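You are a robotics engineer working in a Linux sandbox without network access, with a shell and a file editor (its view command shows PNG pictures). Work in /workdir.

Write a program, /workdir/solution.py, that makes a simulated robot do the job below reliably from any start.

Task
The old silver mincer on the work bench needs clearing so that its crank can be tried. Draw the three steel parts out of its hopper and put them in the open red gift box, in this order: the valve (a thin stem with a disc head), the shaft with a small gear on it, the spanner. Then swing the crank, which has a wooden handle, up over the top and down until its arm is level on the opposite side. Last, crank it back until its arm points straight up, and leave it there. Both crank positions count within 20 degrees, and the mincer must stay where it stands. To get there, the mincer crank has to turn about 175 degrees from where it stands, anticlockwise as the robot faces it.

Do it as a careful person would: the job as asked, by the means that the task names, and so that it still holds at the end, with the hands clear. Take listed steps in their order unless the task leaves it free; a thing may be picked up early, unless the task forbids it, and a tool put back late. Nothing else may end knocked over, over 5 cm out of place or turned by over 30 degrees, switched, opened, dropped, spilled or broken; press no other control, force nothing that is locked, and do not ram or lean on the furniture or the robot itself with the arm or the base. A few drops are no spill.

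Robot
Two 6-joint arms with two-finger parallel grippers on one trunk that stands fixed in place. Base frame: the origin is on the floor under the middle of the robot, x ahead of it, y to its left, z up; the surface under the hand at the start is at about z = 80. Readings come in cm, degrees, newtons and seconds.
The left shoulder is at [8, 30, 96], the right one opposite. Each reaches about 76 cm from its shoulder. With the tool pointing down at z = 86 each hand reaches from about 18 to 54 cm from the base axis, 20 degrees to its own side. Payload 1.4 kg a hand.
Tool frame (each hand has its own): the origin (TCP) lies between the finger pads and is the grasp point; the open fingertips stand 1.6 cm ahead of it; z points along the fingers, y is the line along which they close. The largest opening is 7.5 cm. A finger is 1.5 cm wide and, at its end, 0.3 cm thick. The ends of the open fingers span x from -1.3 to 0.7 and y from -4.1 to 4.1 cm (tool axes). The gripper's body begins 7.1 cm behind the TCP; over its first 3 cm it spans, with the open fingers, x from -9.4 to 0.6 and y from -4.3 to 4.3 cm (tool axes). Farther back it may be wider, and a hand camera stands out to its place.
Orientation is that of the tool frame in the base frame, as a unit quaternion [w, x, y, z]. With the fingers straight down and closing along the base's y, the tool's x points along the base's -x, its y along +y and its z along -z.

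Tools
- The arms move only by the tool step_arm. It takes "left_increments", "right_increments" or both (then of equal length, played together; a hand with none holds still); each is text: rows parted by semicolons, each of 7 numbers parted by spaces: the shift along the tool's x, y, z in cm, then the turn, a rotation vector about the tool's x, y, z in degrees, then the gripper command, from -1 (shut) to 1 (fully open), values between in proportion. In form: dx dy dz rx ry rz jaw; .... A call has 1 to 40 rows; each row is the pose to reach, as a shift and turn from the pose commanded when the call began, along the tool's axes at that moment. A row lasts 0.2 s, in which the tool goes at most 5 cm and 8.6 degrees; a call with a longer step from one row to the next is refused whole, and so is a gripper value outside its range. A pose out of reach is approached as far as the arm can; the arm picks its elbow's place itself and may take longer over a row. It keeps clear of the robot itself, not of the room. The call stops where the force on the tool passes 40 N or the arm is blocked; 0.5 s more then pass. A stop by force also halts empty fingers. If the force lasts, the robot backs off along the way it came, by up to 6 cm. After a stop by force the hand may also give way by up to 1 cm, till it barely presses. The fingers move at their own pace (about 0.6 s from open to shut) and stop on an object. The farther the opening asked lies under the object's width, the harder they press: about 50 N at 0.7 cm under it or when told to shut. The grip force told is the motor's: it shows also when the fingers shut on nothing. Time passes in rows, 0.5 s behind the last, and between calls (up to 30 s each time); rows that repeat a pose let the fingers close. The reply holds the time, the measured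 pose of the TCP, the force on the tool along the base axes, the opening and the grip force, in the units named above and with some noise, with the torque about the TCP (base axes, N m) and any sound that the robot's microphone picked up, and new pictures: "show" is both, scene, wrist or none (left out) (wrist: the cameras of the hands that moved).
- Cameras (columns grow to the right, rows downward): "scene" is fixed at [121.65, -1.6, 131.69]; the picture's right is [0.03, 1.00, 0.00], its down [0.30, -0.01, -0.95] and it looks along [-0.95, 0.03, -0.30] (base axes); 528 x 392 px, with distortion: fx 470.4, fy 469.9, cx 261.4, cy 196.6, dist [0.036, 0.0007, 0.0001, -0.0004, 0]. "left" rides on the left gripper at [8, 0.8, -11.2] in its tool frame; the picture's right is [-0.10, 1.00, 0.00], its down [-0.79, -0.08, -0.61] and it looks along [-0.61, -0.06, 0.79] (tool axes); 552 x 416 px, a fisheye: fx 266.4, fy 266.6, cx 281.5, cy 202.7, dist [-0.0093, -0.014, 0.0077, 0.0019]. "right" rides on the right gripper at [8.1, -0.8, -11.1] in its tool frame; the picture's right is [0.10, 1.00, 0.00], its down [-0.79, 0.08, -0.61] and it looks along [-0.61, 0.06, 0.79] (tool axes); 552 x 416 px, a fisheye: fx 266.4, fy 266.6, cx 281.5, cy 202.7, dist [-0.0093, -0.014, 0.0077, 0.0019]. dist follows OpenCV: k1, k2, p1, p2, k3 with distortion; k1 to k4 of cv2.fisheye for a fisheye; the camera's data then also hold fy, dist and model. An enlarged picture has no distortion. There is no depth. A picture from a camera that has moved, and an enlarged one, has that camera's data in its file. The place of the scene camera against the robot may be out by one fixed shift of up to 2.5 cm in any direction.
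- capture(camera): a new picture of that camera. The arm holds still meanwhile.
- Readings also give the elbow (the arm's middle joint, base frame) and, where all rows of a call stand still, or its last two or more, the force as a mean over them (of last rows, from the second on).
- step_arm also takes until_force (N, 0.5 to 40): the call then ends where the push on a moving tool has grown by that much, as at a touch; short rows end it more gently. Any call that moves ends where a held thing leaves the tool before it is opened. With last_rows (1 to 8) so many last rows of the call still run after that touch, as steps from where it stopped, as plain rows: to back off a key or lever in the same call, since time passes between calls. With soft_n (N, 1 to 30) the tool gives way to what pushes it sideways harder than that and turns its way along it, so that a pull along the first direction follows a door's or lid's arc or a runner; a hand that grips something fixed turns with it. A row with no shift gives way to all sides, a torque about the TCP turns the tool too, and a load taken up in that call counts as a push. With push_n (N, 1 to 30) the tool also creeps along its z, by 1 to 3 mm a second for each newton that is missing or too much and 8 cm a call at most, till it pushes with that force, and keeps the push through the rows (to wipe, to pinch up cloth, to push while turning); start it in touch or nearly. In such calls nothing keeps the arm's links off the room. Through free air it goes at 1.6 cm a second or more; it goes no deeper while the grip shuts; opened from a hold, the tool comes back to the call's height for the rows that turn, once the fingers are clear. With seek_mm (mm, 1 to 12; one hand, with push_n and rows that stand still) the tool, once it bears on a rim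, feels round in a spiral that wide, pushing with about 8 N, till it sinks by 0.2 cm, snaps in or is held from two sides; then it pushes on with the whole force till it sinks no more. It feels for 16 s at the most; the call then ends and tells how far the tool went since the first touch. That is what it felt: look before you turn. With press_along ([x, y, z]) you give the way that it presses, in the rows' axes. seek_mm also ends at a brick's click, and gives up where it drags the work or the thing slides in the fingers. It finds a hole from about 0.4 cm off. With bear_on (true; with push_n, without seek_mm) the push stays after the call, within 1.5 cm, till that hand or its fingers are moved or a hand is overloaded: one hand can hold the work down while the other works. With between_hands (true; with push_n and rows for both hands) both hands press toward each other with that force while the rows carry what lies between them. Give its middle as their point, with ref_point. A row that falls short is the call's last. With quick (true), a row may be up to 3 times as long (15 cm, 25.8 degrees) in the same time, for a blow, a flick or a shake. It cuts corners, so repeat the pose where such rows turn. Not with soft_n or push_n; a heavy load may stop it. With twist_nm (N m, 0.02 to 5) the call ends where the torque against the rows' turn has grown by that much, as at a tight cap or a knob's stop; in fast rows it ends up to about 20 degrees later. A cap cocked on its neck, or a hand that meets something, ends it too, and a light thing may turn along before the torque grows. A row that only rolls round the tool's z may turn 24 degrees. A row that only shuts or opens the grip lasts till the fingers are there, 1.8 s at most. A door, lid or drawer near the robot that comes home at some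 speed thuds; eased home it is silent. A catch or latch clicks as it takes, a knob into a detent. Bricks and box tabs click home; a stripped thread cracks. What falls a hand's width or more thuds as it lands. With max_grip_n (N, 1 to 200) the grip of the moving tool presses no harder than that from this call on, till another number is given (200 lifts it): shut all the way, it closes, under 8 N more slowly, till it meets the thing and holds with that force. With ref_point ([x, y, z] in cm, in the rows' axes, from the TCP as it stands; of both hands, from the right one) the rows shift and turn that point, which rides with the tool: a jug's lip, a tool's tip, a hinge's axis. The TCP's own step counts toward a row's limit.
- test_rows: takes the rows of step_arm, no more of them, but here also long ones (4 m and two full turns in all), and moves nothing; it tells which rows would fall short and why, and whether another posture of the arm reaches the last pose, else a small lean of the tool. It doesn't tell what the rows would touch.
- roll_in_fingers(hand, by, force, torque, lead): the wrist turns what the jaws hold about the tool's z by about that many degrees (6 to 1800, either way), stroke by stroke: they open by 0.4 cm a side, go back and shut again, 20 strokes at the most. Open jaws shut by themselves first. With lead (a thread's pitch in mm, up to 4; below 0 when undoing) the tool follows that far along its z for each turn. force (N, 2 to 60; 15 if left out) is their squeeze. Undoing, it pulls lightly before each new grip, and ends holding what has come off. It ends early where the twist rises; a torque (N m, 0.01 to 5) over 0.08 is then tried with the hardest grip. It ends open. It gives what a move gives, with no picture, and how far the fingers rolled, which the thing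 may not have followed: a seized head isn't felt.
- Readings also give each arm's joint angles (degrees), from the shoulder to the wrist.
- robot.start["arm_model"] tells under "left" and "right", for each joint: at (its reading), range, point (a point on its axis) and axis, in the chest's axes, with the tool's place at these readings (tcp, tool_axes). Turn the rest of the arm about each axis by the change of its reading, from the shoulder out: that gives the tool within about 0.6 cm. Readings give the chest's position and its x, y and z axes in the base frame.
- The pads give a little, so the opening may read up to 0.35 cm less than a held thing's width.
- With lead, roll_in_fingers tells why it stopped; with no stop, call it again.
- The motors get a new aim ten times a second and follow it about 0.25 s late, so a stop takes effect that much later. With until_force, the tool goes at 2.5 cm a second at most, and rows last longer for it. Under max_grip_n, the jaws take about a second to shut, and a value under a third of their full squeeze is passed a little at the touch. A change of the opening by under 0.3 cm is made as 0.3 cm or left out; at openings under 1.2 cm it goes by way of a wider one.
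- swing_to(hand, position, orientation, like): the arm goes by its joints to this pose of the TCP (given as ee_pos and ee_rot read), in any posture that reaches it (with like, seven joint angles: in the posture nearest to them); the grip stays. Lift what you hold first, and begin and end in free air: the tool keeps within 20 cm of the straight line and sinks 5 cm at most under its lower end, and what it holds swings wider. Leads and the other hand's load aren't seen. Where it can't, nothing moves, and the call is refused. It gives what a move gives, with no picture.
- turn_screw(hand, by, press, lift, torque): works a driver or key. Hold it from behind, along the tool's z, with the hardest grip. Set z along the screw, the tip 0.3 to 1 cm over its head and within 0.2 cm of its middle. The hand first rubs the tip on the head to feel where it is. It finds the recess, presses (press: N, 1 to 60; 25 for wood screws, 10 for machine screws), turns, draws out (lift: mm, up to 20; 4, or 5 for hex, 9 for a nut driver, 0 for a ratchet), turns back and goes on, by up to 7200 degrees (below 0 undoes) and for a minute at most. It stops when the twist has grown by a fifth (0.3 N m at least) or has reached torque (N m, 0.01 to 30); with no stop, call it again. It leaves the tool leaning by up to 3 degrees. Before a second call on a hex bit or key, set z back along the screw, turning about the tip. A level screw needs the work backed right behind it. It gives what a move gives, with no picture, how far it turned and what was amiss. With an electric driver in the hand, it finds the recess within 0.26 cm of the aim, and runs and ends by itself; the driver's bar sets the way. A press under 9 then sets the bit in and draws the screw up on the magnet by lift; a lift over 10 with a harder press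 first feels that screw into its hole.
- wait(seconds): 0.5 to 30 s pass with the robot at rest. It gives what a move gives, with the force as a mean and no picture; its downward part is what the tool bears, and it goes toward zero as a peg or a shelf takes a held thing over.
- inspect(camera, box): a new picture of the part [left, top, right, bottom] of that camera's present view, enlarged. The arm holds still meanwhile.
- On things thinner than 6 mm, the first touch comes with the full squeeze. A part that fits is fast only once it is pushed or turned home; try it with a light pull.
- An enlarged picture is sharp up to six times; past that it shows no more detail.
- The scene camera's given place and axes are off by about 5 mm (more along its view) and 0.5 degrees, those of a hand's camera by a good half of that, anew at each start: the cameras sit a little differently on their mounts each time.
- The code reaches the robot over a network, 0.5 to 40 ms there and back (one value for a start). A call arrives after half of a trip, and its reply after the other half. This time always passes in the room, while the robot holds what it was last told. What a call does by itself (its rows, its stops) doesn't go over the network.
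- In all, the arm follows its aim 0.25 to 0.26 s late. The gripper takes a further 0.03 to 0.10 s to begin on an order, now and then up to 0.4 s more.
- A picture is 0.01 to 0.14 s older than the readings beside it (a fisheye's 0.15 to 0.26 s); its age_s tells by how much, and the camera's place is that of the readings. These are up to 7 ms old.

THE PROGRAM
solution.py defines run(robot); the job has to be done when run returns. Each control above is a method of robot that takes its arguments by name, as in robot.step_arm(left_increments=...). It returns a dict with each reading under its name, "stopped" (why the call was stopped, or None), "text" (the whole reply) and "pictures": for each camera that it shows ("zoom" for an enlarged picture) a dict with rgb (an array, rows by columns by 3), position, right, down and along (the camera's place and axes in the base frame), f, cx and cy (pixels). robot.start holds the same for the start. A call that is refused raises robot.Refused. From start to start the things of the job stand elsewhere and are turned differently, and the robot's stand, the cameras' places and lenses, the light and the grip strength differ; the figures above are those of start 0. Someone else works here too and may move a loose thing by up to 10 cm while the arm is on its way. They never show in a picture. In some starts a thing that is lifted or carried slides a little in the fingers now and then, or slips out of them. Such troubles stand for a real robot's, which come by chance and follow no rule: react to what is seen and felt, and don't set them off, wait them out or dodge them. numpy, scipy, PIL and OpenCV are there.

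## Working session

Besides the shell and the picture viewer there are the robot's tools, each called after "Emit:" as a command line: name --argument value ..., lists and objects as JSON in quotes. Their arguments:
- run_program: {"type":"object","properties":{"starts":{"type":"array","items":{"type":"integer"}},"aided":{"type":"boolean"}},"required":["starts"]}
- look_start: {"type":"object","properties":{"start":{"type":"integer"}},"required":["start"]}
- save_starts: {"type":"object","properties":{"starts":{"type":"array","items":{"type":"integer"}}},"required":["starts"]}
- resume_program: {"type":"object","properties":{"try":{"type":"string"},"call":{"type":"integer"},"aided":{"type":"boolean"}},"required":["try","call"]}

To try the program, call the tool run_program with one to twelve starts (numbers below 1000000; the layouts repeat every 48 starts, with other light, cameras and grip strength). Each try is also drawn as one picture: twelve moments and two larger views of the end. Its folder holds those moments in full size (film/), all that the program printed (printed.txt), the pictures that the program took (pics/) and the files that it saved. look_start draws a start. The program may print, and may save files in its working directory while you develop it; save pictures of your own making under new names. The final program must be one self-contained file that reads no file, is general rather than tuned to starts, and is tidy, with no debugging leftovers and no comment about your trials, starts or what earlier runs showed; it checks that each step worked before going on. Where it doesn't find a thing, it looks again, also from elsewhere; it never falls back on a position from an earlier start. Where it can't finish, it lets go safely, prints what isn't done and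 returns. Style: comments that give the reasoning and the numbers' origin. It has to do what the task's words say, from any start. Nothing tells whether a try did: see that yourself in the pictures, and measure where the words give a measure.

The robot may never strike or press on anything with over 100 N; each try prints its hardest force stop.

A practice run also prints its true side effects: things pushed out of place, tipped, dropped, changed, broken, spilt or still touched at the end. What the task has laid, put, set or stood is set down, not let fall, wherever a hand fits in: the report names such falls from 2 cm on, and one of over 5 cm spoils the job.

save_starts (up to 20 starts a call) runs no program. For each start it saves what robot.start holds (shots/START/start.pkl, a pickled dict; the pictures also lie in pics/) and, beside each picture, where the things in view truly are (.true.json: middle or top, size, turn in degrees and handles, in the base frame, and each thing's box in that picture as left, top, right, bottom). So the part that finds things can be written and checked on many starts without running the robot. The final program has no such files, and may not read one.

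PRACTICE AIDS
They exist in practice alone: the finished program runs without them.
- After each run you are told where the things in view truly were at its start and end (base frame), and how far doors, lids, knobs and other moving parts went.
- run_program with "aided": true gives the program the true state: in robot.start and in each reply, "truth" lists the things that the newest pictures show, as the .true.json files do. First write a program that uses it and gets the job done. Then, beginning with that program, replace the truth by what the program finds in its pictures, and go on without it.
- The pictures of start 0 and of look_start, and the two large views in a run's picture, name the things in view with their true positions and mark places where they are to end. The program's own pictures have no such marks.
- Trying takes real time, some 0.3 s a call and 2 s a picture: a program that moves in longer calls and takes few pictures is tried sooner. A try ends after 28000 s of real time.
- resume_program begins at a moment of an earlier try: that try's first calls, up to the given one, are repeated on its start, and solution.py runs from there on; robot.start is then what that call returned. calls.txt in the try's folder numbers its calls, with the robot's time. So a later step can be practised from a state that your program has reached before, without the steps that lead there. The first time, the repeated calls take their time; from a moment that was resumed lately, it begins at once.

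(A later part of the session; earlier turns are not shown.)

Emit:
run_program --starts '[9632,9633,9634,9635,9637,9638,9639,9641,9642,9643,9645,9646]'

```text
start 9632: the program ran to its end; ended at 303 s after 224 calls; force stops 0; side effects: none; picture: runs/045_start9632/film.png
truly, at the start (base frame, cm): engine valve middle [63.3, 5.3, 97.8], turned 65.0 degrees; gift box middle [51.0, -39.0, 84.8], turned -120.0 degrees; pinion shaft middle [59.8, 1.8, 98.0], turned 65.0 degrees; old spanner middle [62.0, 5.2, 97.5], turned 65.0 degrees; mincer crank middle [52.6, -6.6, 91.9], turned to -56.8 degrees (shut 0.0, open 360.0); strap drawer middle [55.7, -30.0, 66.9], slid to 0.0 (shut 0.0, open 32.0); tag drawer middle [55.7, 20.5, 66.9], slid to 0.0 (shut 0.0, open 32.0); ribbon bracelet middle [67.5, 29.0, 81.1], turned -90.0 degrees; leather key fob middle [70.0, -25.9, 80.3], turned -90.0 degrees; brown fob key ring middle [70.0, -21.8, 80.3], turned to -0.1 degrees (shut -120.0, open 120.0); mincer ornament middle [65.8, 4.9, 87.8], turned 90.0 degrees; corded bracelet middle [70.0, -44.0, 80.8], turned -90.0 degrees; sponge middle [70.0, 45.0, 81.6]; care card middle [68.5, -12.2, 80.1], turned -90.0 degrees; mincer ring nut middle [67.3, 5.1, 90.7], turned to 0.0 degrees (shut 0.0, open 120.0); leather key fob middle [76.5, -25.9, 80.3], turned -90.0 degrees
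truly, at the end (base frame, cm): engine valve middle [50.2, -37.0, 81.4], turned -79.0 degrees; gift box middle [51.0, -39.0, 84.8], turned -120.0 degrees; pinion shaft middle [50.5, -38.5, 81.5], turned -95.0 degrees; old spanner middle [49.8, -41.7, 81.3], turned -33.0 degrees; mincer crank middle [52.5, 5.5, 102.4], turned to 28.4 degrees (shut 0.0, open 360.0); mincer ornament middle [65.7, 4.8, 87.8], turned 89.0 degrees; ribbon bracelet middle [67.5, 29.0, 81.1], turned -90.0 degrees; mincer ring nut middle [67.3, 5.0, 90.7], turned to 0.0 degrees (shut 0.0, open 120.0); corded bracelet middle [70.0, -44.0, 80.8], turned -90.0 degrees; sponge middle [70.0, 45.0, 81.6]; leather key fob middle [70.0, -25.9, 80.3], turned -90.0 degrees; leather strap middle [66.5, -65.0, 80.2], turned -92.0 degrees; tag drawer middle [55.7, 20.5, 66.9], slid to 0.0 (shut 0.0, open 32.0)
truly, parts that move: mincer crank turns from 0 (shut) to 360 (open) degrees: -56.8 at the start, -57.8 to 116 on the way, 28.4 at the end; strap drawer slides from 0 (shut) to 320 (open) mm: 0 at the start, 0 to 0 on the way, 0 at the end; tag drawer slides from 0 (shut) to 320 (open) mm: 0 at the start, 0 to 0 on the way, 0 at the end; brown fob key ring turns from -120 (shut) to 120 (open) degrees: -0.1 at the start, -0.1 to -0.1 on the way, -0.1 at the end; mincer ring nut turns from 0 (shut) to 120 (open) degrees: 0 at the start, 0 to 0 on the way, 0 at the end; brown fob rivet slides from 0 (shut) to 3 (open) mm: 0 at the start, 0 to 0 on the way, 0 at the end; teal fob key ring turns from -120 (shut) to 120 (open) degrees: -0.1 at the start, -0.1 to -0.1 on the way, -0.1 at the end; teal fob rivet slides from 0 (shut) to 3 (open) mm: 0 at the start, 0 to 0 on the way, 0 at the end
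Done: the three parts are in the gift box, and the crank has been over and stands upright.

start 9633: the program ran to its end; ended at 285 s after 209 calls; force stops 0; side effects: none; picture: runs/045_start9633/film.png
truly, at the start (base frame, cm): engine valve middle [68.3, 5.3, 97.8], turned 65.0 degrees; gift box middle [51.0, -22.3, 84.8], turned -139.0 degrees; pinion shaft middle [64.8, 1.8, 98.0], turned 65.0 degrees; old spanner middle [67.0, 5.2, 97.5], turned 65.0 degrees; mincer crank middle [57.6, -6.6, 91.9], turned to -56.8 degrees (shut 0.0, open 360.0); strap drawer middle [60.7, -30.0, 66.9], slid to 0.0 (shut 0.0, open 32.0); tag drawer middle [60.7, 20.5, 66.9], slid to 0.0 (shut 0.0, open 32.0); ribbon bracelet middle [72.5, 29.0, 81.1], turned -90.0 degrees; leather key fob middle [75.0, -25.9, 80.3], turned -90.0 degrees; brown fob key ring middle [75.0, -21.8, 80.3], turned to -0.1 degrees (shut -120.0, open 120.0); mincer ornament middle [70.8, 4.9, 87.8], turned 90.0 degrees; corded bracelet middle [75.0, -44.0, 80.8], turned -90.0 degrees; care card middle [73.5, -12.2, 80.1], turned -90.0 degrees; sponge middle [75.0, 45.0, 81.6]; mincer ring nut middle [72.3, 5.1, 90.7], turned to 0.0 degrees (shut 0.0, open 120.0); leather key fob middle [81.5, -25.9, 80.3], turned -90.0 degrees
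truly, at the end (base frame, cm): engine valve middle [49.2, -20.3, 81.4], turned -67.0 degrees; gift box middle [51.0, -22.3, 84.8], turned -139.0 degrees; pinion shaft middle [52.0, -22.0, 81.6], turned -79.0 degrees; old spanner middle [53.5, -24.9, 80.6], turned -54.0 degrees; mincer crank middle [57.5, 5.4, 102.4], turned to 27.9 degrees (shut 0.0, open 360.0); ribbon bracelet middle [72.5, 29.0, 81.1], turned -90.0 degrees; mincer ornament middle [70.7, 4.8, 87.8], turned 89.0 degrees; corded bracelet middle [75.0, -44.0, 80.8], turned -90.0 degrees; mincer ring nut middle [72.3, 4.9, 90.7], turned to 0.0 degrees (shut 0.0, open 120.0); sponge middle [75.0, 45.0, 81.6]; leather key fob middle [75.0, -25.9, 80.3], turned -90.0 degrees; leather strap middle [71.5, -65.0, 80.2], turned -92.0 degrees; strap drawer middle [60.7, -30.0, 66.9], slid to 0.0 (shut 0.0, open 32.0); ribbon bracelet middle [82.5, -35.0, 81.2], turned -90.0 degrees; tag drawer middle [60.7, 20.5, 66.9], slid to 0.0 (shut 0.0, open 32.0)
truly, parts that move: mincer crank turns from 0 (shut) to 360 (open) degrees: -56.8 at the start, -57.4 to 117 on the way, 27.9 at the end; strap drawer slides from 0 (shut) to 320 (open) mm: 0 at the start, 0 to 0 on the way, 0 at the end; tag drawer slides from 0 (shut) to 320 (open) mm: 0 at the start, 0 to 0 on the way, 0 at the end; brown fob key ring turns from -120 (shut) to 120 (open) degrees: -0.1 at the start, -0.1 to -0.1 on the way, -0.1 at the end; mincer ring nut turns from 0 (shut) to 120 (open) degrees: 0 at the start, 0 to 0 on the way, 0 at the end; brown fob rivet slides from 0 (shut) to 3 (open) mm: 0 at the start, 0 to 0 on the way, 0 at the end; teal fob key ring turns from -120 (shut) to 120 (open) degrees: -0.1 at the start, -0.1 to -0.1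 on the way, -0.1 at the end; teal fob rivet slides from 0 (shut) to 3 (open) mm: 0 at the start, 0 to 0 on the way, 0 at the end
Done: the three parts are in the gift box, and the crank has been over and stands upright.

start 9634: the program ran to its end; ended at 294 s after 215 calls; force stops 0; side effects: none; picture: runs/045_start9634/film.png
truly, at the start (base frame, cm): engine valve middle [63.3, 5.3, 97.8], turned 65.0 degrees; gift box middle [46.9, -21.2, 84.8], turned -69.0 degrees; pinion shaft middle [59.8, 1.8, 98.0], turned 65.0 degrees; old spanner middle [62.0, 5.2, 97.5], turned 65.0 degrees; mincer crank middle [52.6, -6.6, 91.9], turned to -56.8 degrees (shut 0.0, open 360.0); tag drawer middle [55.7, 20.5, 66.9], slid to 0.0 (shut 0.0, open 32.0); ribbon bracelet middle [67.5, 29.0, 81.1], turned -90.0 degrees; strap drawer middle [55.7, -30.0, 66.9], slid to 0.0 (shut 0.0, open 32.0); sponge middle [70.0, 45.0, 81.6]; mincer ornament middle [65.8, 4.9, 87.8], turned 90.0 degrees; mincer ring nut middle [67.3, 5.1, 90.7], turned to 0.0 degrees (shut 0.0, open 120.0); box lid middle [79.2, 26.0, 83.2], turned -86.0 degrees; gift box middle [79.2, 26.0, 81.6], turned -86.0 degrees; leather key fob middle [70.0, -25.9, 80.3], turned -90.0 degrees; brown fob key ring middle [70.0, -21.8, 80.3], turned to -0.1 degrees (shut -120.0, open 120.0); corded bracelet middle [70.0, -44.0, 80.8], turned -90.0 degrees
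truly, at the end (base frame, cm): engine valve middle [46.1, -22.7, 81.4], turned -48.0 degrees; gift box middle [46.9, -21.2, 84.8], turned -69.0 degrees; pinion shaft middle [47.4, -21.2, 81.6], turned -91.0 degrees; old spanner middle [46.4, -24.6, 81.3], turned -10.0 degrees; mincer crank middle [52.5, 5.5, 102.4], turned to 28.1 degrees (shut 0.0, open 360.0); ribbon bracelet middle [67.5, 29.0, 81.1], turned -90.0 degrees; mincer ornament middle [65.7, 4.8, 87.8], turned 88.0 degrees; mincer ring nut middle [67.2, 4.9, 90.7], turned to 0.0 degrees (shut 0.0, open 120.0); corded bracelet middle [70.0, -44.0, 80.8], turned -90.0 degrees; sponge middle [70.0, 45.0, 81.6]; leather key fob middle [70.0, -25.9, 80.3], turned -90.0 degrees; leather strap middle [66.5, -65.0, 80.2], turned -92.0 degrees; tag drawer middle [55.7, 20.5, 66.9], slid to 0.0 (shut 0.0, open 32.0)
truly, parts that move: mincer crank turns from 0 (shut) to 360 (open) degrees: -56.8 at the start, -57.5 to 117.9 on the way, 28.1 at the end; tag drawer slides from 0 (shut) to 320 (open) mm: 0 at the start, 0 to 0 on the way, 0 at the end; strap drawer slides from 0 (shut) to 320 (open) mm: 0 at the start, 0 to 0 on the way, 0 at the end; mincer ring nut turns from 0 (shut) to 120 (open) degrees: 0 at the start, 0 to 0 on the way, 0 at the end; brown fob key ring turns from -120 (shut) to 120 (open) degrees: -0.1 at the start, -0.1 to -0.1 on the way, -0.1 at the end; brown fob rivet slides from 0 (shut) to 3 (open) mm: 0 at the start, 0 to 0 on the way, 0 at the end; teal fob rivet slides from 0 (shut) to 3 (open) mm: 0 at the start, 0 to 0 on the way, 0 at the end; teal fob key ring turns from -120 (shut) to 120 (open) degrees: -0.1 at the start, -0.1 to -0.1 on the way, -0.1 at the end
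Done: the three parts are in the gift box, and the crank has been over and stands upright.

start 9635: the program ran to its end; ended at 291 s after 219 calls; force stops 0; side effects: none; picture: runs/045_start9635/film.png
truly, at the start (base frame, cm): engine valve middle [73.3, 10.3, 97.8], turned 65.0 degrees; gift box middle [50.4, -23.1, 84.8], turned -93.0 degrees; pinion shaft middle [69.8, 6.8, 98.0], turned 65.0 degrees; old spanner middle [72.0, 10.2, 97.5], turned 65.0 degrees; mincer crank middle [62.6, -1.6, 91.9], turned to -56.8 degrees (shut 0.0, open 360.0); tag drawer middle [65.7, 25.5, 66.9], slid to 0.0 (shut 0.0, open 32.0); strap drawer middle [65.7, -25.0, 66.9], slid to 0.0 (shut 0.0, open 32.0); ribbon bracelet middle [77.5, 34.0, 81.1], turned -90.0 degrees; mincer ornament middle [75.8, 9.9, 87.8], turned 90.0 degrees; corded bracelet middle [80.0, -39.0, 80.8], turned -90.0 degrees; leather key fob middle [80.0, -20.9, 80.3], turned -90.0 degrees; mincer ring nut middle [77.3, 10.1, 90.7], turned to 0.0 degrees (shut 0.0, open 120.0)
truly, at the end (base frame, cm): engine valve middle [50.8, -22.9, 81.4], turned 56.0 degrees; gift box middle [50.4, -23.1, 84.8], turned -93.0 degrees; pinion shaft middle [50.0, -20.4, 81.6], turned -68.0 degrees; mincer crank middle [62.5, 10.3, 102.4], turned to 28.0 degrees (shut 0.0, open 360.0); mincer ornament middle [75.8, 9.8, 87.8], turned 89.0 degrees; mincer ring nut middle [77.3, 10.0, 90.7], turned to 0.0 degrees (shut 0.0, open 120.0); ribbon bracelet middle [77.5, 34.0, 81.1], turned -90.0 degrees; corded bracelet middle [80.0, -39.0, 80.8], turned -90.0 degrees; leather strap middle [76.5, -60.0, 80.2], turned -92.0 degrees; tag drawer middle [65.7, 25.5, 66.9], slid to 0.0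 (shut 0.0, open 32.0); sponge middle [80.0, 50.0, 81.6]; leather strap middle [82.0, -58.0, 80.2], turned -90.0 degrees; box lid middle [89.2, 31.0, 83.2], turned -86.0 degrees; leather key fob middle [80.0, -20.9, 80.3], turned -90.0 degrees
truly, parts that move: mincer crank turns from 0 (shut) to 360 (open) degrees: -56.8 at the start, -57.2 to 117.7 on the way, 28 at the end; tag drawer slides from 0 (shut) to 320 (open) mm: 0 at the start, 0 to 0 on the way, 0 at the end; strap drawer slides from 0 (shut) to 320 (open) mm: 0 at the start, 0 to 0 on the way, 0 at the end; mincer ring nut turns from 0 (shut) to 120 (open) degrees: 0 at the start, 0 to 0 on the way, 0 at the end; brown fob key ring turns from -120 (shut) to 120 (open) degrees: -0.1 at the start, -0.1 to -0.1 on the way, -0.1 at the end; brown fob rivet slides from 0 (shut) to 3 (open) mm: 0 at the start, 0 to 0 on the way, 0 at the end; teal fob rivet slides from 0 (shut) to 3 (open) mm: 0 at the start, 0 to 0 on the way, 0 at the end; teal fob key ring turns from -120 (shut) to 120 (open) degrees: -0.1 at the start, -0.1 to -0.1 on the way, -0.1 at the end
Done: the three parts are in the gift box, and the crank has been over and stands upright.

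start 9637: the program ran to its end; ended at 295 s after 219 calls; force stops 0; side effects: none; picture: runs/045_start9637/film.png
truly, at the start (base frame, cm): engine valve middle [68.3, 5.3, 97.8], turned 65.0 degrees; gift box middle [55.9, -28.2, 84.8], turned -122.0 degrees; pinion shaft middle [64.8, 1.8, 98.0], turned 65.0 degrees; old spanner middle [67.0, 5.2, 97.5], turned 65.0 degrees; mincer crank middle [57.6, -6.6, 91.9], turned to -56.8 degrees (shut 0.0, open 360.0); strap drawer middle [60.7, -30.0, 66.9], slid to 0.0 (shut 0.0, open 32.0); tag drawer middle [60.7, 20.5, 66.9], slid to 0.0 (shut 0.0, open 32.0); ribbon bracelet middle [72.5, 29.0, 81.1], turned -90.0 degrees; leather key fob middle [75.0, -25.9, 80.3], turned -90.0 degrees; mincer ornament middle [70.8, 4.9, 87.8], turned 90.0 degrees; corded bracelet middle [75.0, -44.0, 80.8], turned -90.0 degrees; sponge middle [75.0, 45.0, 81.6]; care card middle [73.5, -12.2, 80.1], turned -90.0 degrees; mincer ring nut middle [72.3, 5.1, 90.7], turned to 0.0 degrees (shut 0.0, open 120.0); leather key fob middle [81.5, -25.9, 80.3], turned -90.0 degrees; ribbon bracelet middle [82.5, -35.0, 81.2], turned -90.0 degrees
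truly, at the end (base frame, cm): engine valve middle [54.9, -28.5, 81.4], turned 72.0 degrees; gift box middle [55.9, -28.2, 84.8], turned -122.0 degrees; pinion shaft middle [57.3, -26.1, 81.5], turned 83.0 degrees; mincer crank middle [57.5, 5.5, 102.4], turned to 28.0 degrees (shut 0.0, open 360.0); ribbon bracelet middle [72.5, 29.0, 81.1], turned -90.0 degrees; mincer ornament middle [70.7, 4.8, 87.8], turned 88.0 degrees; corded bracelet middle [75.0, -44.0, 80.8], turned -90.0 degrees; mincer ring nut middle [72.2, 4.9, 90.7], turned to 0.0 degrees (shut 0.0, open 120.0); sponge middle [75.0, 45.0, 81.6]; leather key fob middle [75.0, -25.9, 80.3], turned -90.0 degrees; leather strap middle [71.5, -65.0, 80.2], turned -92.0 degrees; tag drawer middle [60.7, 20.5, 66.9], slid to 0.0 (shut 0.0, open 32.0); ribbon bracelet middle [82.5, -35.0, 81.2], turned -90.0 degrees; strap drawer middle [60.7, -30.0, 66.9], slid to 0.0 (shut 0.0, open 32.0)
truly, parts that move: mincer crank turns from 0 (shut) to 360 (open) degrees: -56.8 at the start, -57.2 to 113.1 on the way, 28 at the end; strap drawer slides from 0 (shut) to 320 (open) mm: 0 at the start, 0 to 0 on the way, 0 at the end; tag drawer slides from 0 (shut) to 320 (open) mm: 0 at the start, 0 to 0 on the way, 0 at the end; mincer ring nut turns from 0 (shut) to 120 (open) degrees: 0 at the start, 0 to 0 on the way, 0 at the end; brown fob key ring turns from -120 (shut) to 120 (open) degrees: -0.1 at the start, -0.1 to -0.1 on the way, -0.1 at the end; teal fob key ring turns from -120 (shut) to 120 (open) degrees: -0.1 at the start, -0.1 to -0.1 on the way, -0.1 at the end; press ram slides from 0 (shut) to 30 (open) mm: 0 at the start, 0 to 0 on the way, 0 at the end; teal fob rivet slides from 0 (shut)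 to 3 (open) mm: 0 at the start, 0 to 0 on the way, 0 at the end
Done: the three parts are in the gift box, and the crank has been over and stands upright.

start 9638: the program ran to its end; ended at 300 s after 227 calls; force stops 0; side effects: none; picture: runs/045_start9638/film.png
truly, at the start (base frame, cm): engine valve middle [68.3, 0.3, 97.8], turned 65.0 degrees; gift box middle [53.5, -40.7, 84.8], turned 74.0 degrees; pinion shaft middle [64.8, -3.2, 98.0], turned 65.0 degrees; old spanner middle [67.0, 0.2, 97.5], turned 65.0 degrees; mincer crank middle [57.6, -11.6, 91.9], turned to -56.8 degrees (shut 0.0, open 360.0); strap drawer middle [60.7, -35.0, 66.9], slid to 0.0 (shut 0.0, open 32.0); tag drawer middle [60.7, 15.5, 66.9], slid to 0.0 (shut 0.0, open 32.0); ribbon bracelet middle [72.5, 24.0, 81.1], turned -90.0 degrees; leather key fob middle [75.0, -30.9, 80.3], turned -90.0 degrees; brown fob key ring middle [75.0, -26.8, 80.3], turned to -0.1 degrees (shut -120.0, open 120.0); care card middle [73.5, -17.2, 80.1], turned -90.0 degrees; sponge middle [75.0, 40.0, 81.6]; corded bracelet middle [75.0, -49.0, 80.8], turned -90.0 degrees; mincer ornament middle [70.8, -0.1, 87.8], turned 90.0 degrees; leather key fob middle [81.5, -30.9, 80.3], turned -90.0 degrees; mincer ring nut middle [72.3, 0.1, 90.7], turned to 0.0 degrees (shut 0.0, open 120.0)
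truly, at the end (base frame, cm): engine valve middle [53.1, -41.5, 81.4], turned -56.0 degrees; gift box middle [53.5, -40.7, 84.8], turned 74.0 degrees; pinion shaft middle [53.8, -38.4, 81.5], turned -101.0 degrees; old spanner middle [52.6, -43.7, 81.3], turned -22.0 degrees; mincer crank middle [57.5, 0.5, 102.4], turned to 28.4 degrees (shut 0.0, open 360.0); ribbon bracelet middle [72.5, 24.0, 81.1], turned -90.0 degrees; corded bracelet middle [75.0, -49.0, 80.8], turned -90.0 degrees; sponge middle [75.0, 40.0, 81.6]; leather key fob middle [75.0, -30.9, 80.3], turned -90.0 degrees; mincer ornament middle [70.7, -0.2, 87.8], turned 88.0 degrees; brown fob key ring middle [75.0, -26.8, 80.3], turned to -0.1 degrees (shut -120.0, open 120.0); mincer ring nut middle [72.3, -0.1, 90.7], turned to 0.0 degrees (shut 0.0, open 120.0); strap drawer middle [60.7, -35.0, 66.9], slid to 0.0 (shut 0.0, open 32.0); ribbon bracelet middle [82.5, -40.0, 81.2], turned -90.0 degrees
truly, parts that move: mincer crank turns from 0 (shut) to 360 (open) degrees: -56.8 at the start, -57.2 to 117.7 on the way, 28.4 at the end; strap drawer slides from 0 (shut) to 320 (open) mm: 0 at the start, 0 to 0 on the way, 0 at the end; tag drawer slides from 0 (shut) to 320 (open) mm: 0 at the start, 0 to 0 on the way, 0 at the end; brown fob key ring turns from -120 (shut) to 120 (open) degrees: -0.1 at the start, -0.1 to -0.1 on the way, -0.1 at the end; mincer ring nut turns from 0 (shut) to 120 (open) degrees: 0 at the start, 0 to 0 on the way, 0 at the end; brown fob rivet slides from 0 (shut) to 3 (open) mm: 0 at the start, 0 to 0 on the way, 0 at the end; teal fob rivet slides from 0 (shut) to 3 (open) mm: 0 at the start, 0 to 0 on the way, 0 at the end; teal fob key ring turns from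 -120 (shut) to 120 (open) degrees: -0.1 at the start, -0.1 to -0.1 on the way, -0.1 at the end
Done: the three parts are in the gift box, and the crank has been over and stands upright.

start 9639: the program ran to its end; ended at 319 s after 240 calls; force stops 0; side effects: none; picture: runs/045_start9639/film.png
truly, at the start (base frame, cm): engine valve middle [73.3, 0.3, 97.8], turned 65.0 degrees; gift box middle [64.0, -38.2, 84.8], turned 47.0 degrees; pinion shaft middle [69.8, -3.2, 98.0], turned 65.0 degrees; old spanner middle [72.0, 0.2, 97.5], turned 65.0 degrees; mincer crank middle [62.6, -11.6, 91.9], turned to -56.8 degrees (shut 0.0, open 360.0); strap drawer middle [65.7, -35.0, 66.9], slid to 0.0 (shut 0.0, open 32.0); tag drawer middle [65.7, 15.5, 66.9], slid to 0.0 (shut 0.0, open 32.0); ribbon bracelet middle [77.5, 24.0, 81.1], turned -90.0 degrees; leather key fob middle [80.0, -30.9, 80.3], turned -90.0 degrees; care card middle [78.5, -17.2, 80.1], turned -90.0 degrees; sponge middle [80.0, 40.0, 81.6]; mincer ornament middle [75.8, -0.1, 87.8], turned 90.0 degrees
truly, at the end (base frame, cm): engine valve middle [64.3, -37.1, 81.4], turned 22.0 degrees; gift box middle [64.0, -38.2, 84.8], turned 47.0 degrees; pinion shaft middle [63.5, -39.1, 81.8], turned 94.0 degrees; old spanner middle [66.4, -36.1, 83.0], turned -5.0 degrees; mincer crank middle [62.4, 0.6, 102.4], turned to 27.7 degrees (shut 0.0, open 360.0); ribbon bracelet middle [77.5, 24.0, 81.1], turned -90.0 degrees; sponge middle [80.0, 40.0, 81.6]; mincer ornament middle [75.7, -0.3, 87.8], turned 87.0 degrees; corded bracelet middle [80.0, -49.0, 80.8], turned -90.0 degrees; leather key fob middle [80.0, -30.9, 80.3], turned -90.0 degrees; mincer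 ring nut middle [77.2, -0.2, 90.7], turned to 0.0 degrees (shut 0.0, open 120.0)
truly, parts that move: mincer crank turns from 0 (shut) to 360 (open) degrees: -56.8 at the start, -57.3 to 117 on the way, 27.7 at the end; strap drawer slides from 0 (shut) to 320 (open) mm: 0 at the start, 0 to 0 on the way, 0 at the end; tag drawer slides from 0 (shut) to 320 (open) mm: 0 at the start, 0 to 0 on the way, 0 at the end; mincer ring nut turns from 0 (shut) to 120 (open) degrees: 0 at the start, 0 to 0 on the way, 0 at the end; brown fob key ring turns from -120 (shut) to 120 (open) degrees: -0.1 at the start, -0.1 to -0.1 on the way, -0.1 at the end; press ram slides from 0 (shut) to 30 (open) mm: 0 at the start, 0 to 0 on the way, 0 at the end; teal fob rivet slides from 0 (shut) to 3 (open) mm: 0 at the start, 0 to 0 on the way, 0 at the end; teal fob key ring turns from -120 (shut) to 120 (open) degrees: -0.1 at the start, -0.1 to -0.1 on the way, -0.1 at the end
Done: the three parts are in the gift box, and the crank has been over and stands upright.

start 9641: the program ran to its end; ended at 297 s after 218 calls; force stops 0; side effects: none; picture: runs/045_start9641/film.png
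truly, at the start (base frame, cm): engine valve middle [63.3, 5.3, 97.8], turned 65.0 degrees; gift box middle [49.9, -36.9, 84.8], turned -160.0 degrees; pinion shaft middle [59.8, 1.8, 98.0], turned 65.0 degrees; old spanner middle [62.0, 5.2, 97.5], turned 65.0 degrees; mincer crank middle [52.6, -6.6, 91.9], turned to -56.8 degrees (shut 0.0, open 360.0); tag drawer middle [55.7, 20.5, 66.9], slid to 0.0 (shut 0.0, open 32.0); ribbon bracelet middle [67.5, 29.0, 81.1], turned -90.0 degrees; strap drawer middle [55.7, -30.0, 66.9], slid to 0.0 (shut 0.0, open 32.0); mincer ornament middle [65.8, 4.9, 87.8], turned 90.0 degrees; sponge middle [70.0, 45.0, 81.6]; mincer ring nut middle [67.3, 5.1, 90.7], turned to 0.0 degrees (shut 0.0, open 120.0); box lid middle [79.2, 26.0, 83.2], turned -86.0 degrees; leather key fob middle [70.0, -25.9, 80.3], turned -90.0 degrees; gift box middle [79.2, 26.0, 81.6], turned -86.0 degrees; brown fob key ring middle [70.0, -21.8, 80.3], turned to -0.1 degrees (shut -120.0, open 120.0); corded bracelet middle [70.0, -44.0, 80.8], turned -90.0 degrees
truly, at the end (base frame, cm): engine valve middle [49.4, -39.2, 81.4], turned 68.0 degrees; gift box middle [49.9, -36.9, 84.8], turned -160.0 degrees; pinion shaft middle [50.6, -37.4, 81.6], turned 86.0 degrees; old spanner middle [49.2, -33.8, 81.3], turned 29.0 degrees; mincer crank middle [52.5, 5.5, 102.4], turned to 27.9 degrees (shut 0.0, open 360.0); ribbon bracelet middle [67.5, 29.0, 81.1], turned -90.0 degrees; mincer ornament middle [65.7, 4.8, 87.8], turned 88.0 degrees; corded bracelet middle [70.0, -44.0, 80.8], turned -90.0 degrees; mincer ring nut middle [67.3, 4.9, 90.7], turned to 0.0 degrees (shut 0.0, open 120.0); sponge middle [70.0, 45.0, 81.6]; leather key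 fob middle [70.0, -25.9, 80.3], turned -90.0 degrees; leather strap middle [66.5, -65.0, 80.2], turned -92.0 degrees; brown fob key ring middle [70.0, -21.8, 80.3], turned to -0.1 degrees (shut -120.0, open 120.0); ribbon bracelet middle [77.5, -35.0, 81.2], turned -90.0 degrees; strap drawer middle [55.7, -30.0, 66.9], slid to 0.0 (shut 0.0, open 32.0); tag drawer middle [55.7, 20.5, 66.9], slid to 0.0 (shut 0.0, open 32.0)
truly, parts that move: mincer crank turns from 0 (shut) to 360 (open) degrees: -56.8 at the start, -57.3 to 113.8 on the way, 27.9 at the end; tag drawer slides from 0 (shut) to 320 (open) mm: 0 at the start, 0 to 0 on the way, 0 at the end; strap drawer slides from 0 (shut) to 320 (open) mm: 0 at the start, 0 to 0 on the way, 0 at the end; mincer ring nut turns from 0 (shut) to 120 (open) degrees: 0 at the start, 0 to 0 on the way, 0 at the end; brown fob key ring turns from -120 (shut) to 120 (open) degrees: -0.1 at the start, -0.1 to -0.1 on the way, -0.1 at the end; brown fob rivet slides from 0 (shut) to 3 (open) mm: 0 at the start, 0 to 0 on the way, 0 at the end; teal fob rivet slides from 0 (shut) to 3 (open) mm: 0 at the start, 0 to 0 on the way, 0 at the end; teal fob key ring turns from -120 (shut) to 120 (open) degrees: -0.1 at the start, -0.1 to -0.1 on the way, -0.1 at the end
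Done: the three parts are in the gift box, and the crank has been over and stands upright.

start 9642: the program ran to its end; ended at 299 s after 222 calls; force stops 0; side effects: none; picture: runs/045_start9642/film.png
truly, at the start (base frame, cm): engine valve middle [63.3, 10.3, 97.8], turned 65.0 degrees; gift box middle [51.4, -16.2, 84.8], turned 4.0 degrees; pinion shaft middle [59.8, 6.8, 98.0], turned 65.0 degrees; old spanner middle [62.0, 10.2, 97.5], turned 65.0 degrees; mincer crank middle [52.6, -1.6, 91.9], turned to -56.8 degrees (shut 0.0, open 360.0); tag drawer middle [55.7, 25.5, 66.9], slid to 0.0 (shut 0.0, open 32.0); strap drawer middle [55.7, -25.0, 66.9], slid to 0.0 (shut 0.0, open 32.0); ribbon bracelet middle [67.5, 34.0, 81.1], turned -90.0 degrees; mincer ornament middle [65.8, 9.9, 87.8], turned 90.0 degrees; leather key fob middle [70.0, -20.9, 80.3], turned -90.0 degrees; mincer ring nut middle [67.3, 10.1, 90.7], turned to 0.0 degrees (shut 0.0, open 120.0); brown fob key ring middle [70.0, -16.8, 80.3], turned to -0.1 degrees (shut -120.0, open 120.0); sponge middle [70.0, 50.0, 81.6]; care card middle [68.5, -7.2, 80.1], turned -90.0 degrees; ribbon bracelet middle [77.5, -30.0, 81.2], turned -90.0 degrees; leather key fob middle [76.5, -20.9, 80.3], turned -90.0 degrees
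truly, at the end (base frame, cm): engine valve middle [51.2, -16.9, 81.4], turned -48.0 degrees; gift box middle [51.4, -16.2, 84.8], turned 4.0 degrees; pinion shaft middle [51.2, -13.8, 81.6], turned 118.0 degrees; mincer crank middle [52.5, 10.5, 102.4], turned to 28.0 degrees (shut 0.0, open 360.0); mincer ornament middle [65.7, 9.8, 87.8], turned 88.0 degrees; mincer ring nut middle [67.3, 9.9, 90.7], turned to 0.0 degrees (shut 0.0, open 120.0); ribbon bracelet middle [67.5, 34.0, 81.1], turned -90.0 degrees; corded bracelet middle [70.0, -39.0, 80.8], turned -90.0 degrees; leather strap middle [66.5, -60.0, 80.2], turned -92.0 degrees; tag drawer middle [55.7, 25.5, 66.9], slid to 0.0 (shut 0.0, open 32.0); sponge middle [70.0, 50.0, 81.6]; leather strap middle [72.0, -58.0, 80.2], turned -90.0 degrees
truly, parts that move: mincer crank turns from 0 (shut) to 360 (open) degrees: -56.8 at the start, -57.4 to 116.9 on the way, 28 at the end; tag drawer slides from 0 (shut) to 320 (open) mm: 0 at the start, 0 to 0 on the way, 0 at the end; strap drawer slides from 0 (shut) to 320 (open) mm: 0 at the start, 0 to 0 on the way, 0 at the end; mincer ring nut turns from 0 (shut) to 120 (open) degrees: 0 at the start, 0 to 0 on the way, 0 at the end; brown fob key ring turns from -120 (shut) to 120 (open) degrees: -0.1 at the start, -0.1 to -0.1 on the way, -0.1 at the end; brown fob rivet slides from 0 (shut) to 3 (open) mm: 0 at the start, 0 to 0 on the way, 0 at the end; teal fob key ring turns from -120 (shut) to 120 (open) degrees: -0.1 at the start, -0.1 to -0.1 on the way, -0.1 at the end; teal fob rivet slides from 0 (shut) to 3 (open) mm: 0 at the start, 0 to 0 on the way, 0 at the end
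Done: the three parts are in the gift box, and the crank has been over and stands upright.

start 9643: the program ran to its end; ended at 310 s after 230 calls; force stops 0; side effects: none; picture: runs/045_start9643/film.png
truly, at the start (base frame, cm): engine valve middle [63.3, 0.3, 97.8], turned 65.0 degrees; gift box middle [56.0, -43.3, 84.8], turned -14.0 degrees; pinion shaft middle [59.8, -3.2, 98.0], turned 65.0 degrees; old spanner middle [62.0, 0.2, 97.5], turned 65.0 degrees; mincer crank middle [52.6, -11.6, 91.9], turned to -56.8 degrees (shut 0.0, open 360.0); strap drawer middle [55.7, -35.0, 66.9], slid to 0.0 (shut 0.0, open 32.0); ribbon bracelet middle [67.5, 24.0, 81.1], turned -90.0 degrees; tag drawer middle [55.7, 15.5, 66.9], slid to 0.0 (shut 0.0, open 32.0); leather key fob middle [70.0, -30.9, 80.3], turned -90.0 degrees; brown fob key ring middle [70.0, -26.8, 80.3], turned to -0.1 degrees (shut -120.0, open 120.0); sponge middle [70.0, 40.0, 81.6]; care card middle [68.5, -17.2, 80.1], turned -90.0 degrees; corded bracelet middle [70.0, -49.0, 80.8], turned -90.0 degrees; leather key fob middle [76.5, -30.9, 80.3], turned -90.0 degrees; mincer ornament middle [65.8, -0.1, 87.8], turned 90.0 degrees; ribbon bracelet middle [77.5, -40.0, 81.2], turned -90.0 degrees
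truly, at the end (base frame, cm): engine valve middle [55.2, -43.3, 81.4], turned -107.0 degrees; gift box middle [56.0, -43.3, 84.8], turned -14.0 degrees; pinion shaft middle [55.9, -40.5, 81.5], turned -88.0 degrees; old spanner middle [55.9, -45.1, 81.9], turned -69.0 degrees; mincer crank middle [52.5, 1.2, 102.4], turned to 31.5 degrees (shut 0.0, open 360.0); ribbon bracelet middle [67.5, 24.0, 81.1], turned -90.0 degrees; corded bracelet middle [70.0, -49.0, 80.8], turned -90.0 degrees; sponge middle [70.0, 40.0, 81.6]; leather key fob middle [70.0, -30.9, 80.3], turned -90.0 degrees; mincer ornament middle [65.8, -0.2, 87.8], turned 88.0 degrees; brown fob key ring middle [70.0, -26.8, 80.3], turned to -0.1 degrees (shut -120.0, open 120.0); mincer ring nut middle [67.3, -0.1, 90.7], turned to 0.0 degrees (shut 0.0, open 120.0); strap drawer middle [55.7, -35.0, 66.9], slid to 0.0 (shut 0.0, open 32.0); ribbon bracelet middle [77.5, -40.0, 81.2], turned -90.0 degrees
truly, parts that move: mincer crank turns from 0 (shut) to 360 (open) degrees: -56.8 at the start, -57.4 to 114 on the way, 31.5 at the end; strap drawer slides from 0 (shut) to 320 (open) mm: 0 at the start, 0 to 0 on the way, 0 at the end; tag drawer slides from 0 (shut) to 320 (open) mm: 0 at the start, 0 to 0 on the way, 0 at the end; brown fob key ring turns from -120 (shut) to 120 (open) degrees: -0.1 at the start, -0.1 to -0.1 on the way, -0.1 at the end; mincer ring nut turns from 0 (shut) to 120 (open) degrees: 0 at the start, 0 to 0 on the way, 0 at the end; brown fob rivet slides from 0 (shut) to 3 (open) mm: 0 at the start, 0 to 0 on the way, 0 at the end; teal fob key ring turns from -120 (shut) to 120 (open) degrees: -0.1 at the start, -0.1 to -0.1 on the way, -0.1 at the end; teal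 fob rivet slides from 0 (shut) to 3 (open) mm: 0 at the start, 0 to 0 on the way, 0 at the end
Done: the three parts are in the gift box, and the crank has been over and stands upright.

start 9645: the program ran to its end; ended at 363 s after 272 calls; force stops 0; side effects: none; picture: runs/045_start9645/film.png
truly, at the start (base frame, cm): engine valve middle [73.3, 0.3, 97.8], turned 65.0 degrees; gift box middle [62.5, -39.8, 84.8], turned 115.0 degrees; pinion shaft middle [69.8, -3.2, 98.0], turned 65.0 degrees; old spanner middle [72.0, 0.2, 97.5], turned 65.0 degrees; mincer crank middle [62.6, -11.6, 91.9], turned to -56.8 degrees (shut 0.0, open 360.0); strap drawer middle [65.7, -35.0, 66.9], slid to 0.0 (shut 0.0, open 32.0); tag drawer middle [65.7, 15.5, 66.9], slid to 0.0 (shut 0.0, open 32.0); ribbon bracelet middle [77.5, 24.0, 81.1], turned -90.0 degrees; leather key fob middle [80.0, -30.9, 80.3], turned -90.0 degrees; brown fob key ring middle [80.0, -26.8, 80.3], turned to -0.1 degrees (shut -120.0, open 120.0); care card middle [78.5, -17.2, 80.1], turned -90.0 degrees; sponge middle [80.0, 40.0, 81.6]; mincer ornament middle [75.8, -0.1, 87.8], turned 90.0 degrees
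truly, at the end (base frame, cm): engine valve middle [62.5, -39.9, 81.4], turned -74.0 degrees; gift box middle [62.5, -39.8, 84.8], turned 115.0 degrees; pinion shaft middle [62.9, -42.2, 81.6], turned 82.0 degrees; old spanner middle [64.5, -38.4, 82.2], turned -54.0 degrees; mincer crank middle [62.5, 0.7, 102.4], turned to 27.9 degrees (shut 0.0, open 360.0); ribbon bracelet middle [77.5, 24.0, 81.1], turned -90.0 degrees; corded bracelet middle [80.0, -49.0, 80.8], turned -90.0 degrees; sponge middle [80.0, 40.0, 81.6]; mincer ornament middle [75.7, -0.2, 87.8], turned 87.0 degrees; leather key fob middle [80.0, -30.9, 80.3], turned -90.0 degrees; brown fob key ring middle [80.0, -26.8, 80.3], turned to -0.1 degrees (shut -120.0, open 120.0); mincer ring nut middle [77.2, -0.2, 90.7], turned to 0.0 degrees (shut 0.0, open 120.0); strap drawer middle [65.7, -35.0, 66.9], slid to 0.0 (shut 0.0, open 32.0); ribbon bracelet middle [87.5, -40.0, 81.2], turned -90.0 degrees
truly, parts that move: mincer crank turns from 0 (shut) to 360 (open) degrees: -56.8 at the start, -57.5 to 118.2 on the way, 27.9 at the end; strap drawer slides from 0 (shut) to 320 (open) mm: 0 at the start, 0 to 0 on the way, 0 at the end; tag drawer slides from 0 (shut) to 320 (open) mm: 0 at the start, 0 to 0 on the way, 0 at the end; brown fob key ring turns from -120 (shut) to 120 (open) degrees: -0.1 at the start, -0.1 to -0.1 on the way, -0.1 at the end; mincer ring nut turns from 0 (shut) to 120 (open) degrees: 0 at the start, 0 to 0 on the way, 0 at the end; teal fob key ring turns from -120 (shut) to 120 (open) degrees: -0.1 at the start, -0.1 to -0.1 on the way, -0.1 at the end; teal fob rivet slides from 0 (shut) to 3 (open) mm: 0 at the start, 0 to 0 on the way, 0 at the end; brown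 fob rivet slides from 0 (shut) to 3 (open) mm: 0 at the start, 0 to 0 on the way, 0 at the end
Trouble: the shaft may have slid in the fingers
Done: the three parts are in the gift box, and the crank has been over and stands upright.

start 9646: the program ran to its end; ended at 300 s after 221 calls; force stops 0; side effects: none; picture: runs/045_start9646/film.png
truly, at the start (base frame, cm): engine valve middle [73.3, 0.3, 97.8], turned 65.0 degrees; gift box middle [59.6, -41.8, 84.8], turned -34.0 degrees; pinion shaft middle [69.8, -3.2, 98.0], turned 65.0 degrees; old spanner middle [72.0, 0.2, 97.5], turned 65.0 degrees; mincer crank middle [62.6, -11.6, 91.9], turned to -56.8 degrees (shut 0.0, open 360.0); strap drawer middle [65.7, -35.0, 66.9], slid to 0.0 (shut 0.0, open 32.0); tag drawer middle [65.7, 15.5, 66.9], slid to 0.0 (shut 0.0, open 32.0); ribbon bracelet middle [77.5, 24.0, 81.1], turned -90.0 degrees; leather key fob middle [80.0, -30.9, 80.3], turned -90.0 degrees; brown fob key ring middle [80.0, -26.8, 80.3], turned to -0.1 degrees (shut -120.0, open 120.0); care card middle [78.5, -17.2, 80.1], turned -90.0 degrees; sponge middle [80.0, 40.0, 81.6]; mincer ornament middle [75.8, -0.1, 87.8], turned 90.0 degrees
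truly, at the end (base frame, cm): engine valve middle [59.4, -39.6, 81.4], turned 50.0 degrees; gift box middle [59.6, -41.8, 84.8], turned -34.0 degrees; pinion shaft middle [59.9, -41.2, 81.5], turned -104.0 degrees; old spanner middle [58.6, -43.4, 81.3], turned -33.0 degrees; mincer crank middle [62.5, 0.6, 102.4], turned to 28.0 degrees (shut 0.0, open 360.0); ribbon bracelet middle [77.5, 24.0, 81.1], turned -90.0 degrees; corded bracelet middle [80.0, -49.0, 80.8], turned -90.0 degrees; sponge middle [80.0, 40.0, 81.6]; mincer ornament middle [75.7, -0.2, 87.8], turned 88.0 degrees; leather key fob middle [80.0, -30.9, 80.3], turned -90.0 degrees; brown fob key ring middle [80.0, -26.8, 80.3], turned to -0.1 degrees (shut -120.0, open 120.0); mincer ring nut middle [77.2, -0.1, 90.7], turned to 0.0 degrees (shut 0.0, open 120.0); strap drawer middle [65.7, -35.0, 66.9], slid to 0.0 (shut 0.0, open 32.0); ribbon bracelet middle [87.5, -40.0, 81.2], turned -90.0 degrees
truly, parts that move: mincer crank turns from 0 (shut) to 360 (open) degrees: -56.8 at the start, -57.2 to 118.6 on the way, 28 at the end; strap drawer slides from 0 (shut) to 320 (open) mm: 0 at the start, 0 to 0 on the way, 0 at the end; tag drawer slides from 0 (shut) to 320 (open) mm: 0 at the start, 0 to 0 on the way, 0 at the end; brown fob key ring turns from -120 (shut) to 120 (open) degrees: -0.1 at the start, -0.1 to -0.1 on the way, -0.1 at the end; mincer ring nut turns from 0 (shut) to 120 (open) degrees: 0 at the start, 0 to 0 on the way, 0 at the end; teal fob key ring turns from -120 (shut) to 120 (open) degrees: -0.1 at the start, -0.1 to -0.1 on the way, -0.1 at the end; brown fob rivet slides from 0 (shut) to 3 (open) mm: 0 at the start, 0 to 0 on the way, 0 at the end; teal fob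 rivet slides from 0 (shut) to 3 (open) mm: 0 at the start, 0 to 0 on the way, 0 at the end
Done: the three parts are in the gift box, and the crank has been over and stands upright.
```

```bash
cd /workdir; cat dev/mont.py; for s in 9635 9637 9642; do echo $s; ls runs/045_start$s/pics/*.png | wc -l; ls runs/045_start$s/pics/*.png | tail -24 | xargs -n1 basename | tr '\n' ' '; echo; grep -n -E "inspect" runs/045_start$s/calls.txt | tail -6 | cut -c1-150; done
```

```text
import sys,cv2,numpy as np
def mont(ims,out,cols,sc=1):
    ims=[cv2.resize(i,None,fx=sc,fy=sc,interpolation=cv2.INTER_AREA) for i in ims]
    h,w=max(i.shape[0] for i in ims),max(i.shape[1] for i in ims)
    ims=[np.pad(i,((0,h-i.shape[0]),(0,w-i.shape[1]),(0,0))) for i in ims]
    while len(ims)%cols: ims.append(np.zeros_like(ims[0]))
    cv2.imwrite(out,np.vstack([np.hstack(ims[i:i+cols]) for i in range(0,len(ims),cols)]))
if __name__=='__main__':
    ims=[]
    for f in sys.argv[3:]:
        im=cv2.imread(f); h,w=im.shape[:2]; s=min(520/w,440/h); im=cv2.resize(im,(int(w*s),int(h*s)),interpolation=cv2.INTER_AREA)
        cv2.putText(im,f.split('/')[-1],(5,16),0,0.55,(0,255,255),2); ims.append(im)
    mont(ims,sys.argv[1],int(sys.argv[2]))
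9635
60
170_zoom.png 171_zoom.png 178_zoom.png 183_right.png 188_right.png 189_zoom.png 200_zoom.png 201_zoom.png 208_zoom.png 209_left.png 213_right.png 215_right.png 224_left.png 227_left.png 229_left.png 234_left.png 237_left.png 239_left.png 241_left.png 243_left.png 246_left.png 248_left.png 252_zoom.png 253_left.png 
150:150 190.9 s inspect
160:160 204.1 s inspect
170:170 215.4 s inspect
171:171 217.2 s inspect
177:177 224.2 s inspect
217:217 287.5 s inspect
9637
59
168_zoom.png 170_zoom.png 171_zoom.png 180_zoom.png 185_right.png 190_right.png 191_zoom.png 202_zoom.png 203_zoom.png 210_zoom.png 211_left.png 215_right.png 217_right.png 227_left.png 229_left.png 231_left.png 237_left.png 239_left.png 241_left.png 243_left.png 246_left.png 248_left.png 252_zoom.png 253_left.png 
152:152 195.3 s inspect
162:162 209.3 s inspect
172:172 220.8 s inspect
173:173 222.5 s inspect
179:179 230.5 s inspect
217:217 292.3 s inspect
9642
60
170_zoom.png 171_zoom.png 179_zoom.png 184_right.png 189_right.png 190_zoom.png 201_zoom.png 202_zoom.png 209_zoom.png 210_left.png 214_right.png 216_right.png 227_left.png 230_left.png 232_left.png 238_left.png 240_left.png 242_left.png 244_left.png 247_left.png 249_left.png 251_left.png 255_zoom.png 256_left.png 
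151:151 196.7 s inspect
161:161 210.8 s inspect
171:171 222.3 s inspect
172:172 224.2 s inspect
178:178 231.3 s inspect
220:220 296.0 s inspect
```

View /workdir/runs/045_start9642/film.png

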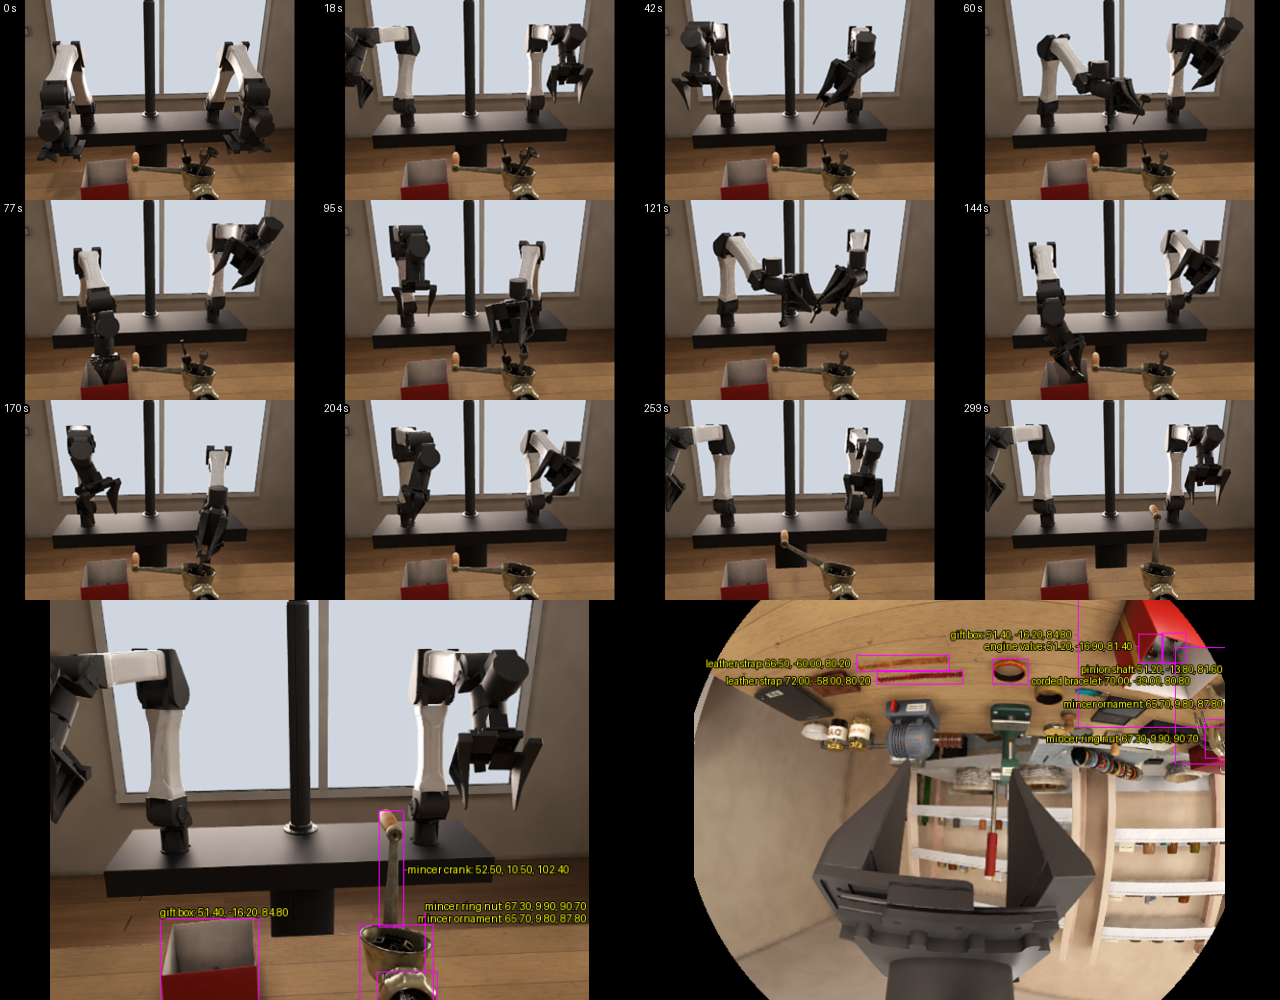

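```bash
cd /workdir; python dev/mont.py /tmp/m.png 3 runs/045_start9635/pics/200_zoom.png runs/045_start9637/pics/202_zoom.png runs/045_start9642/pics/201_zoom.png
```

```text
(no output)
```

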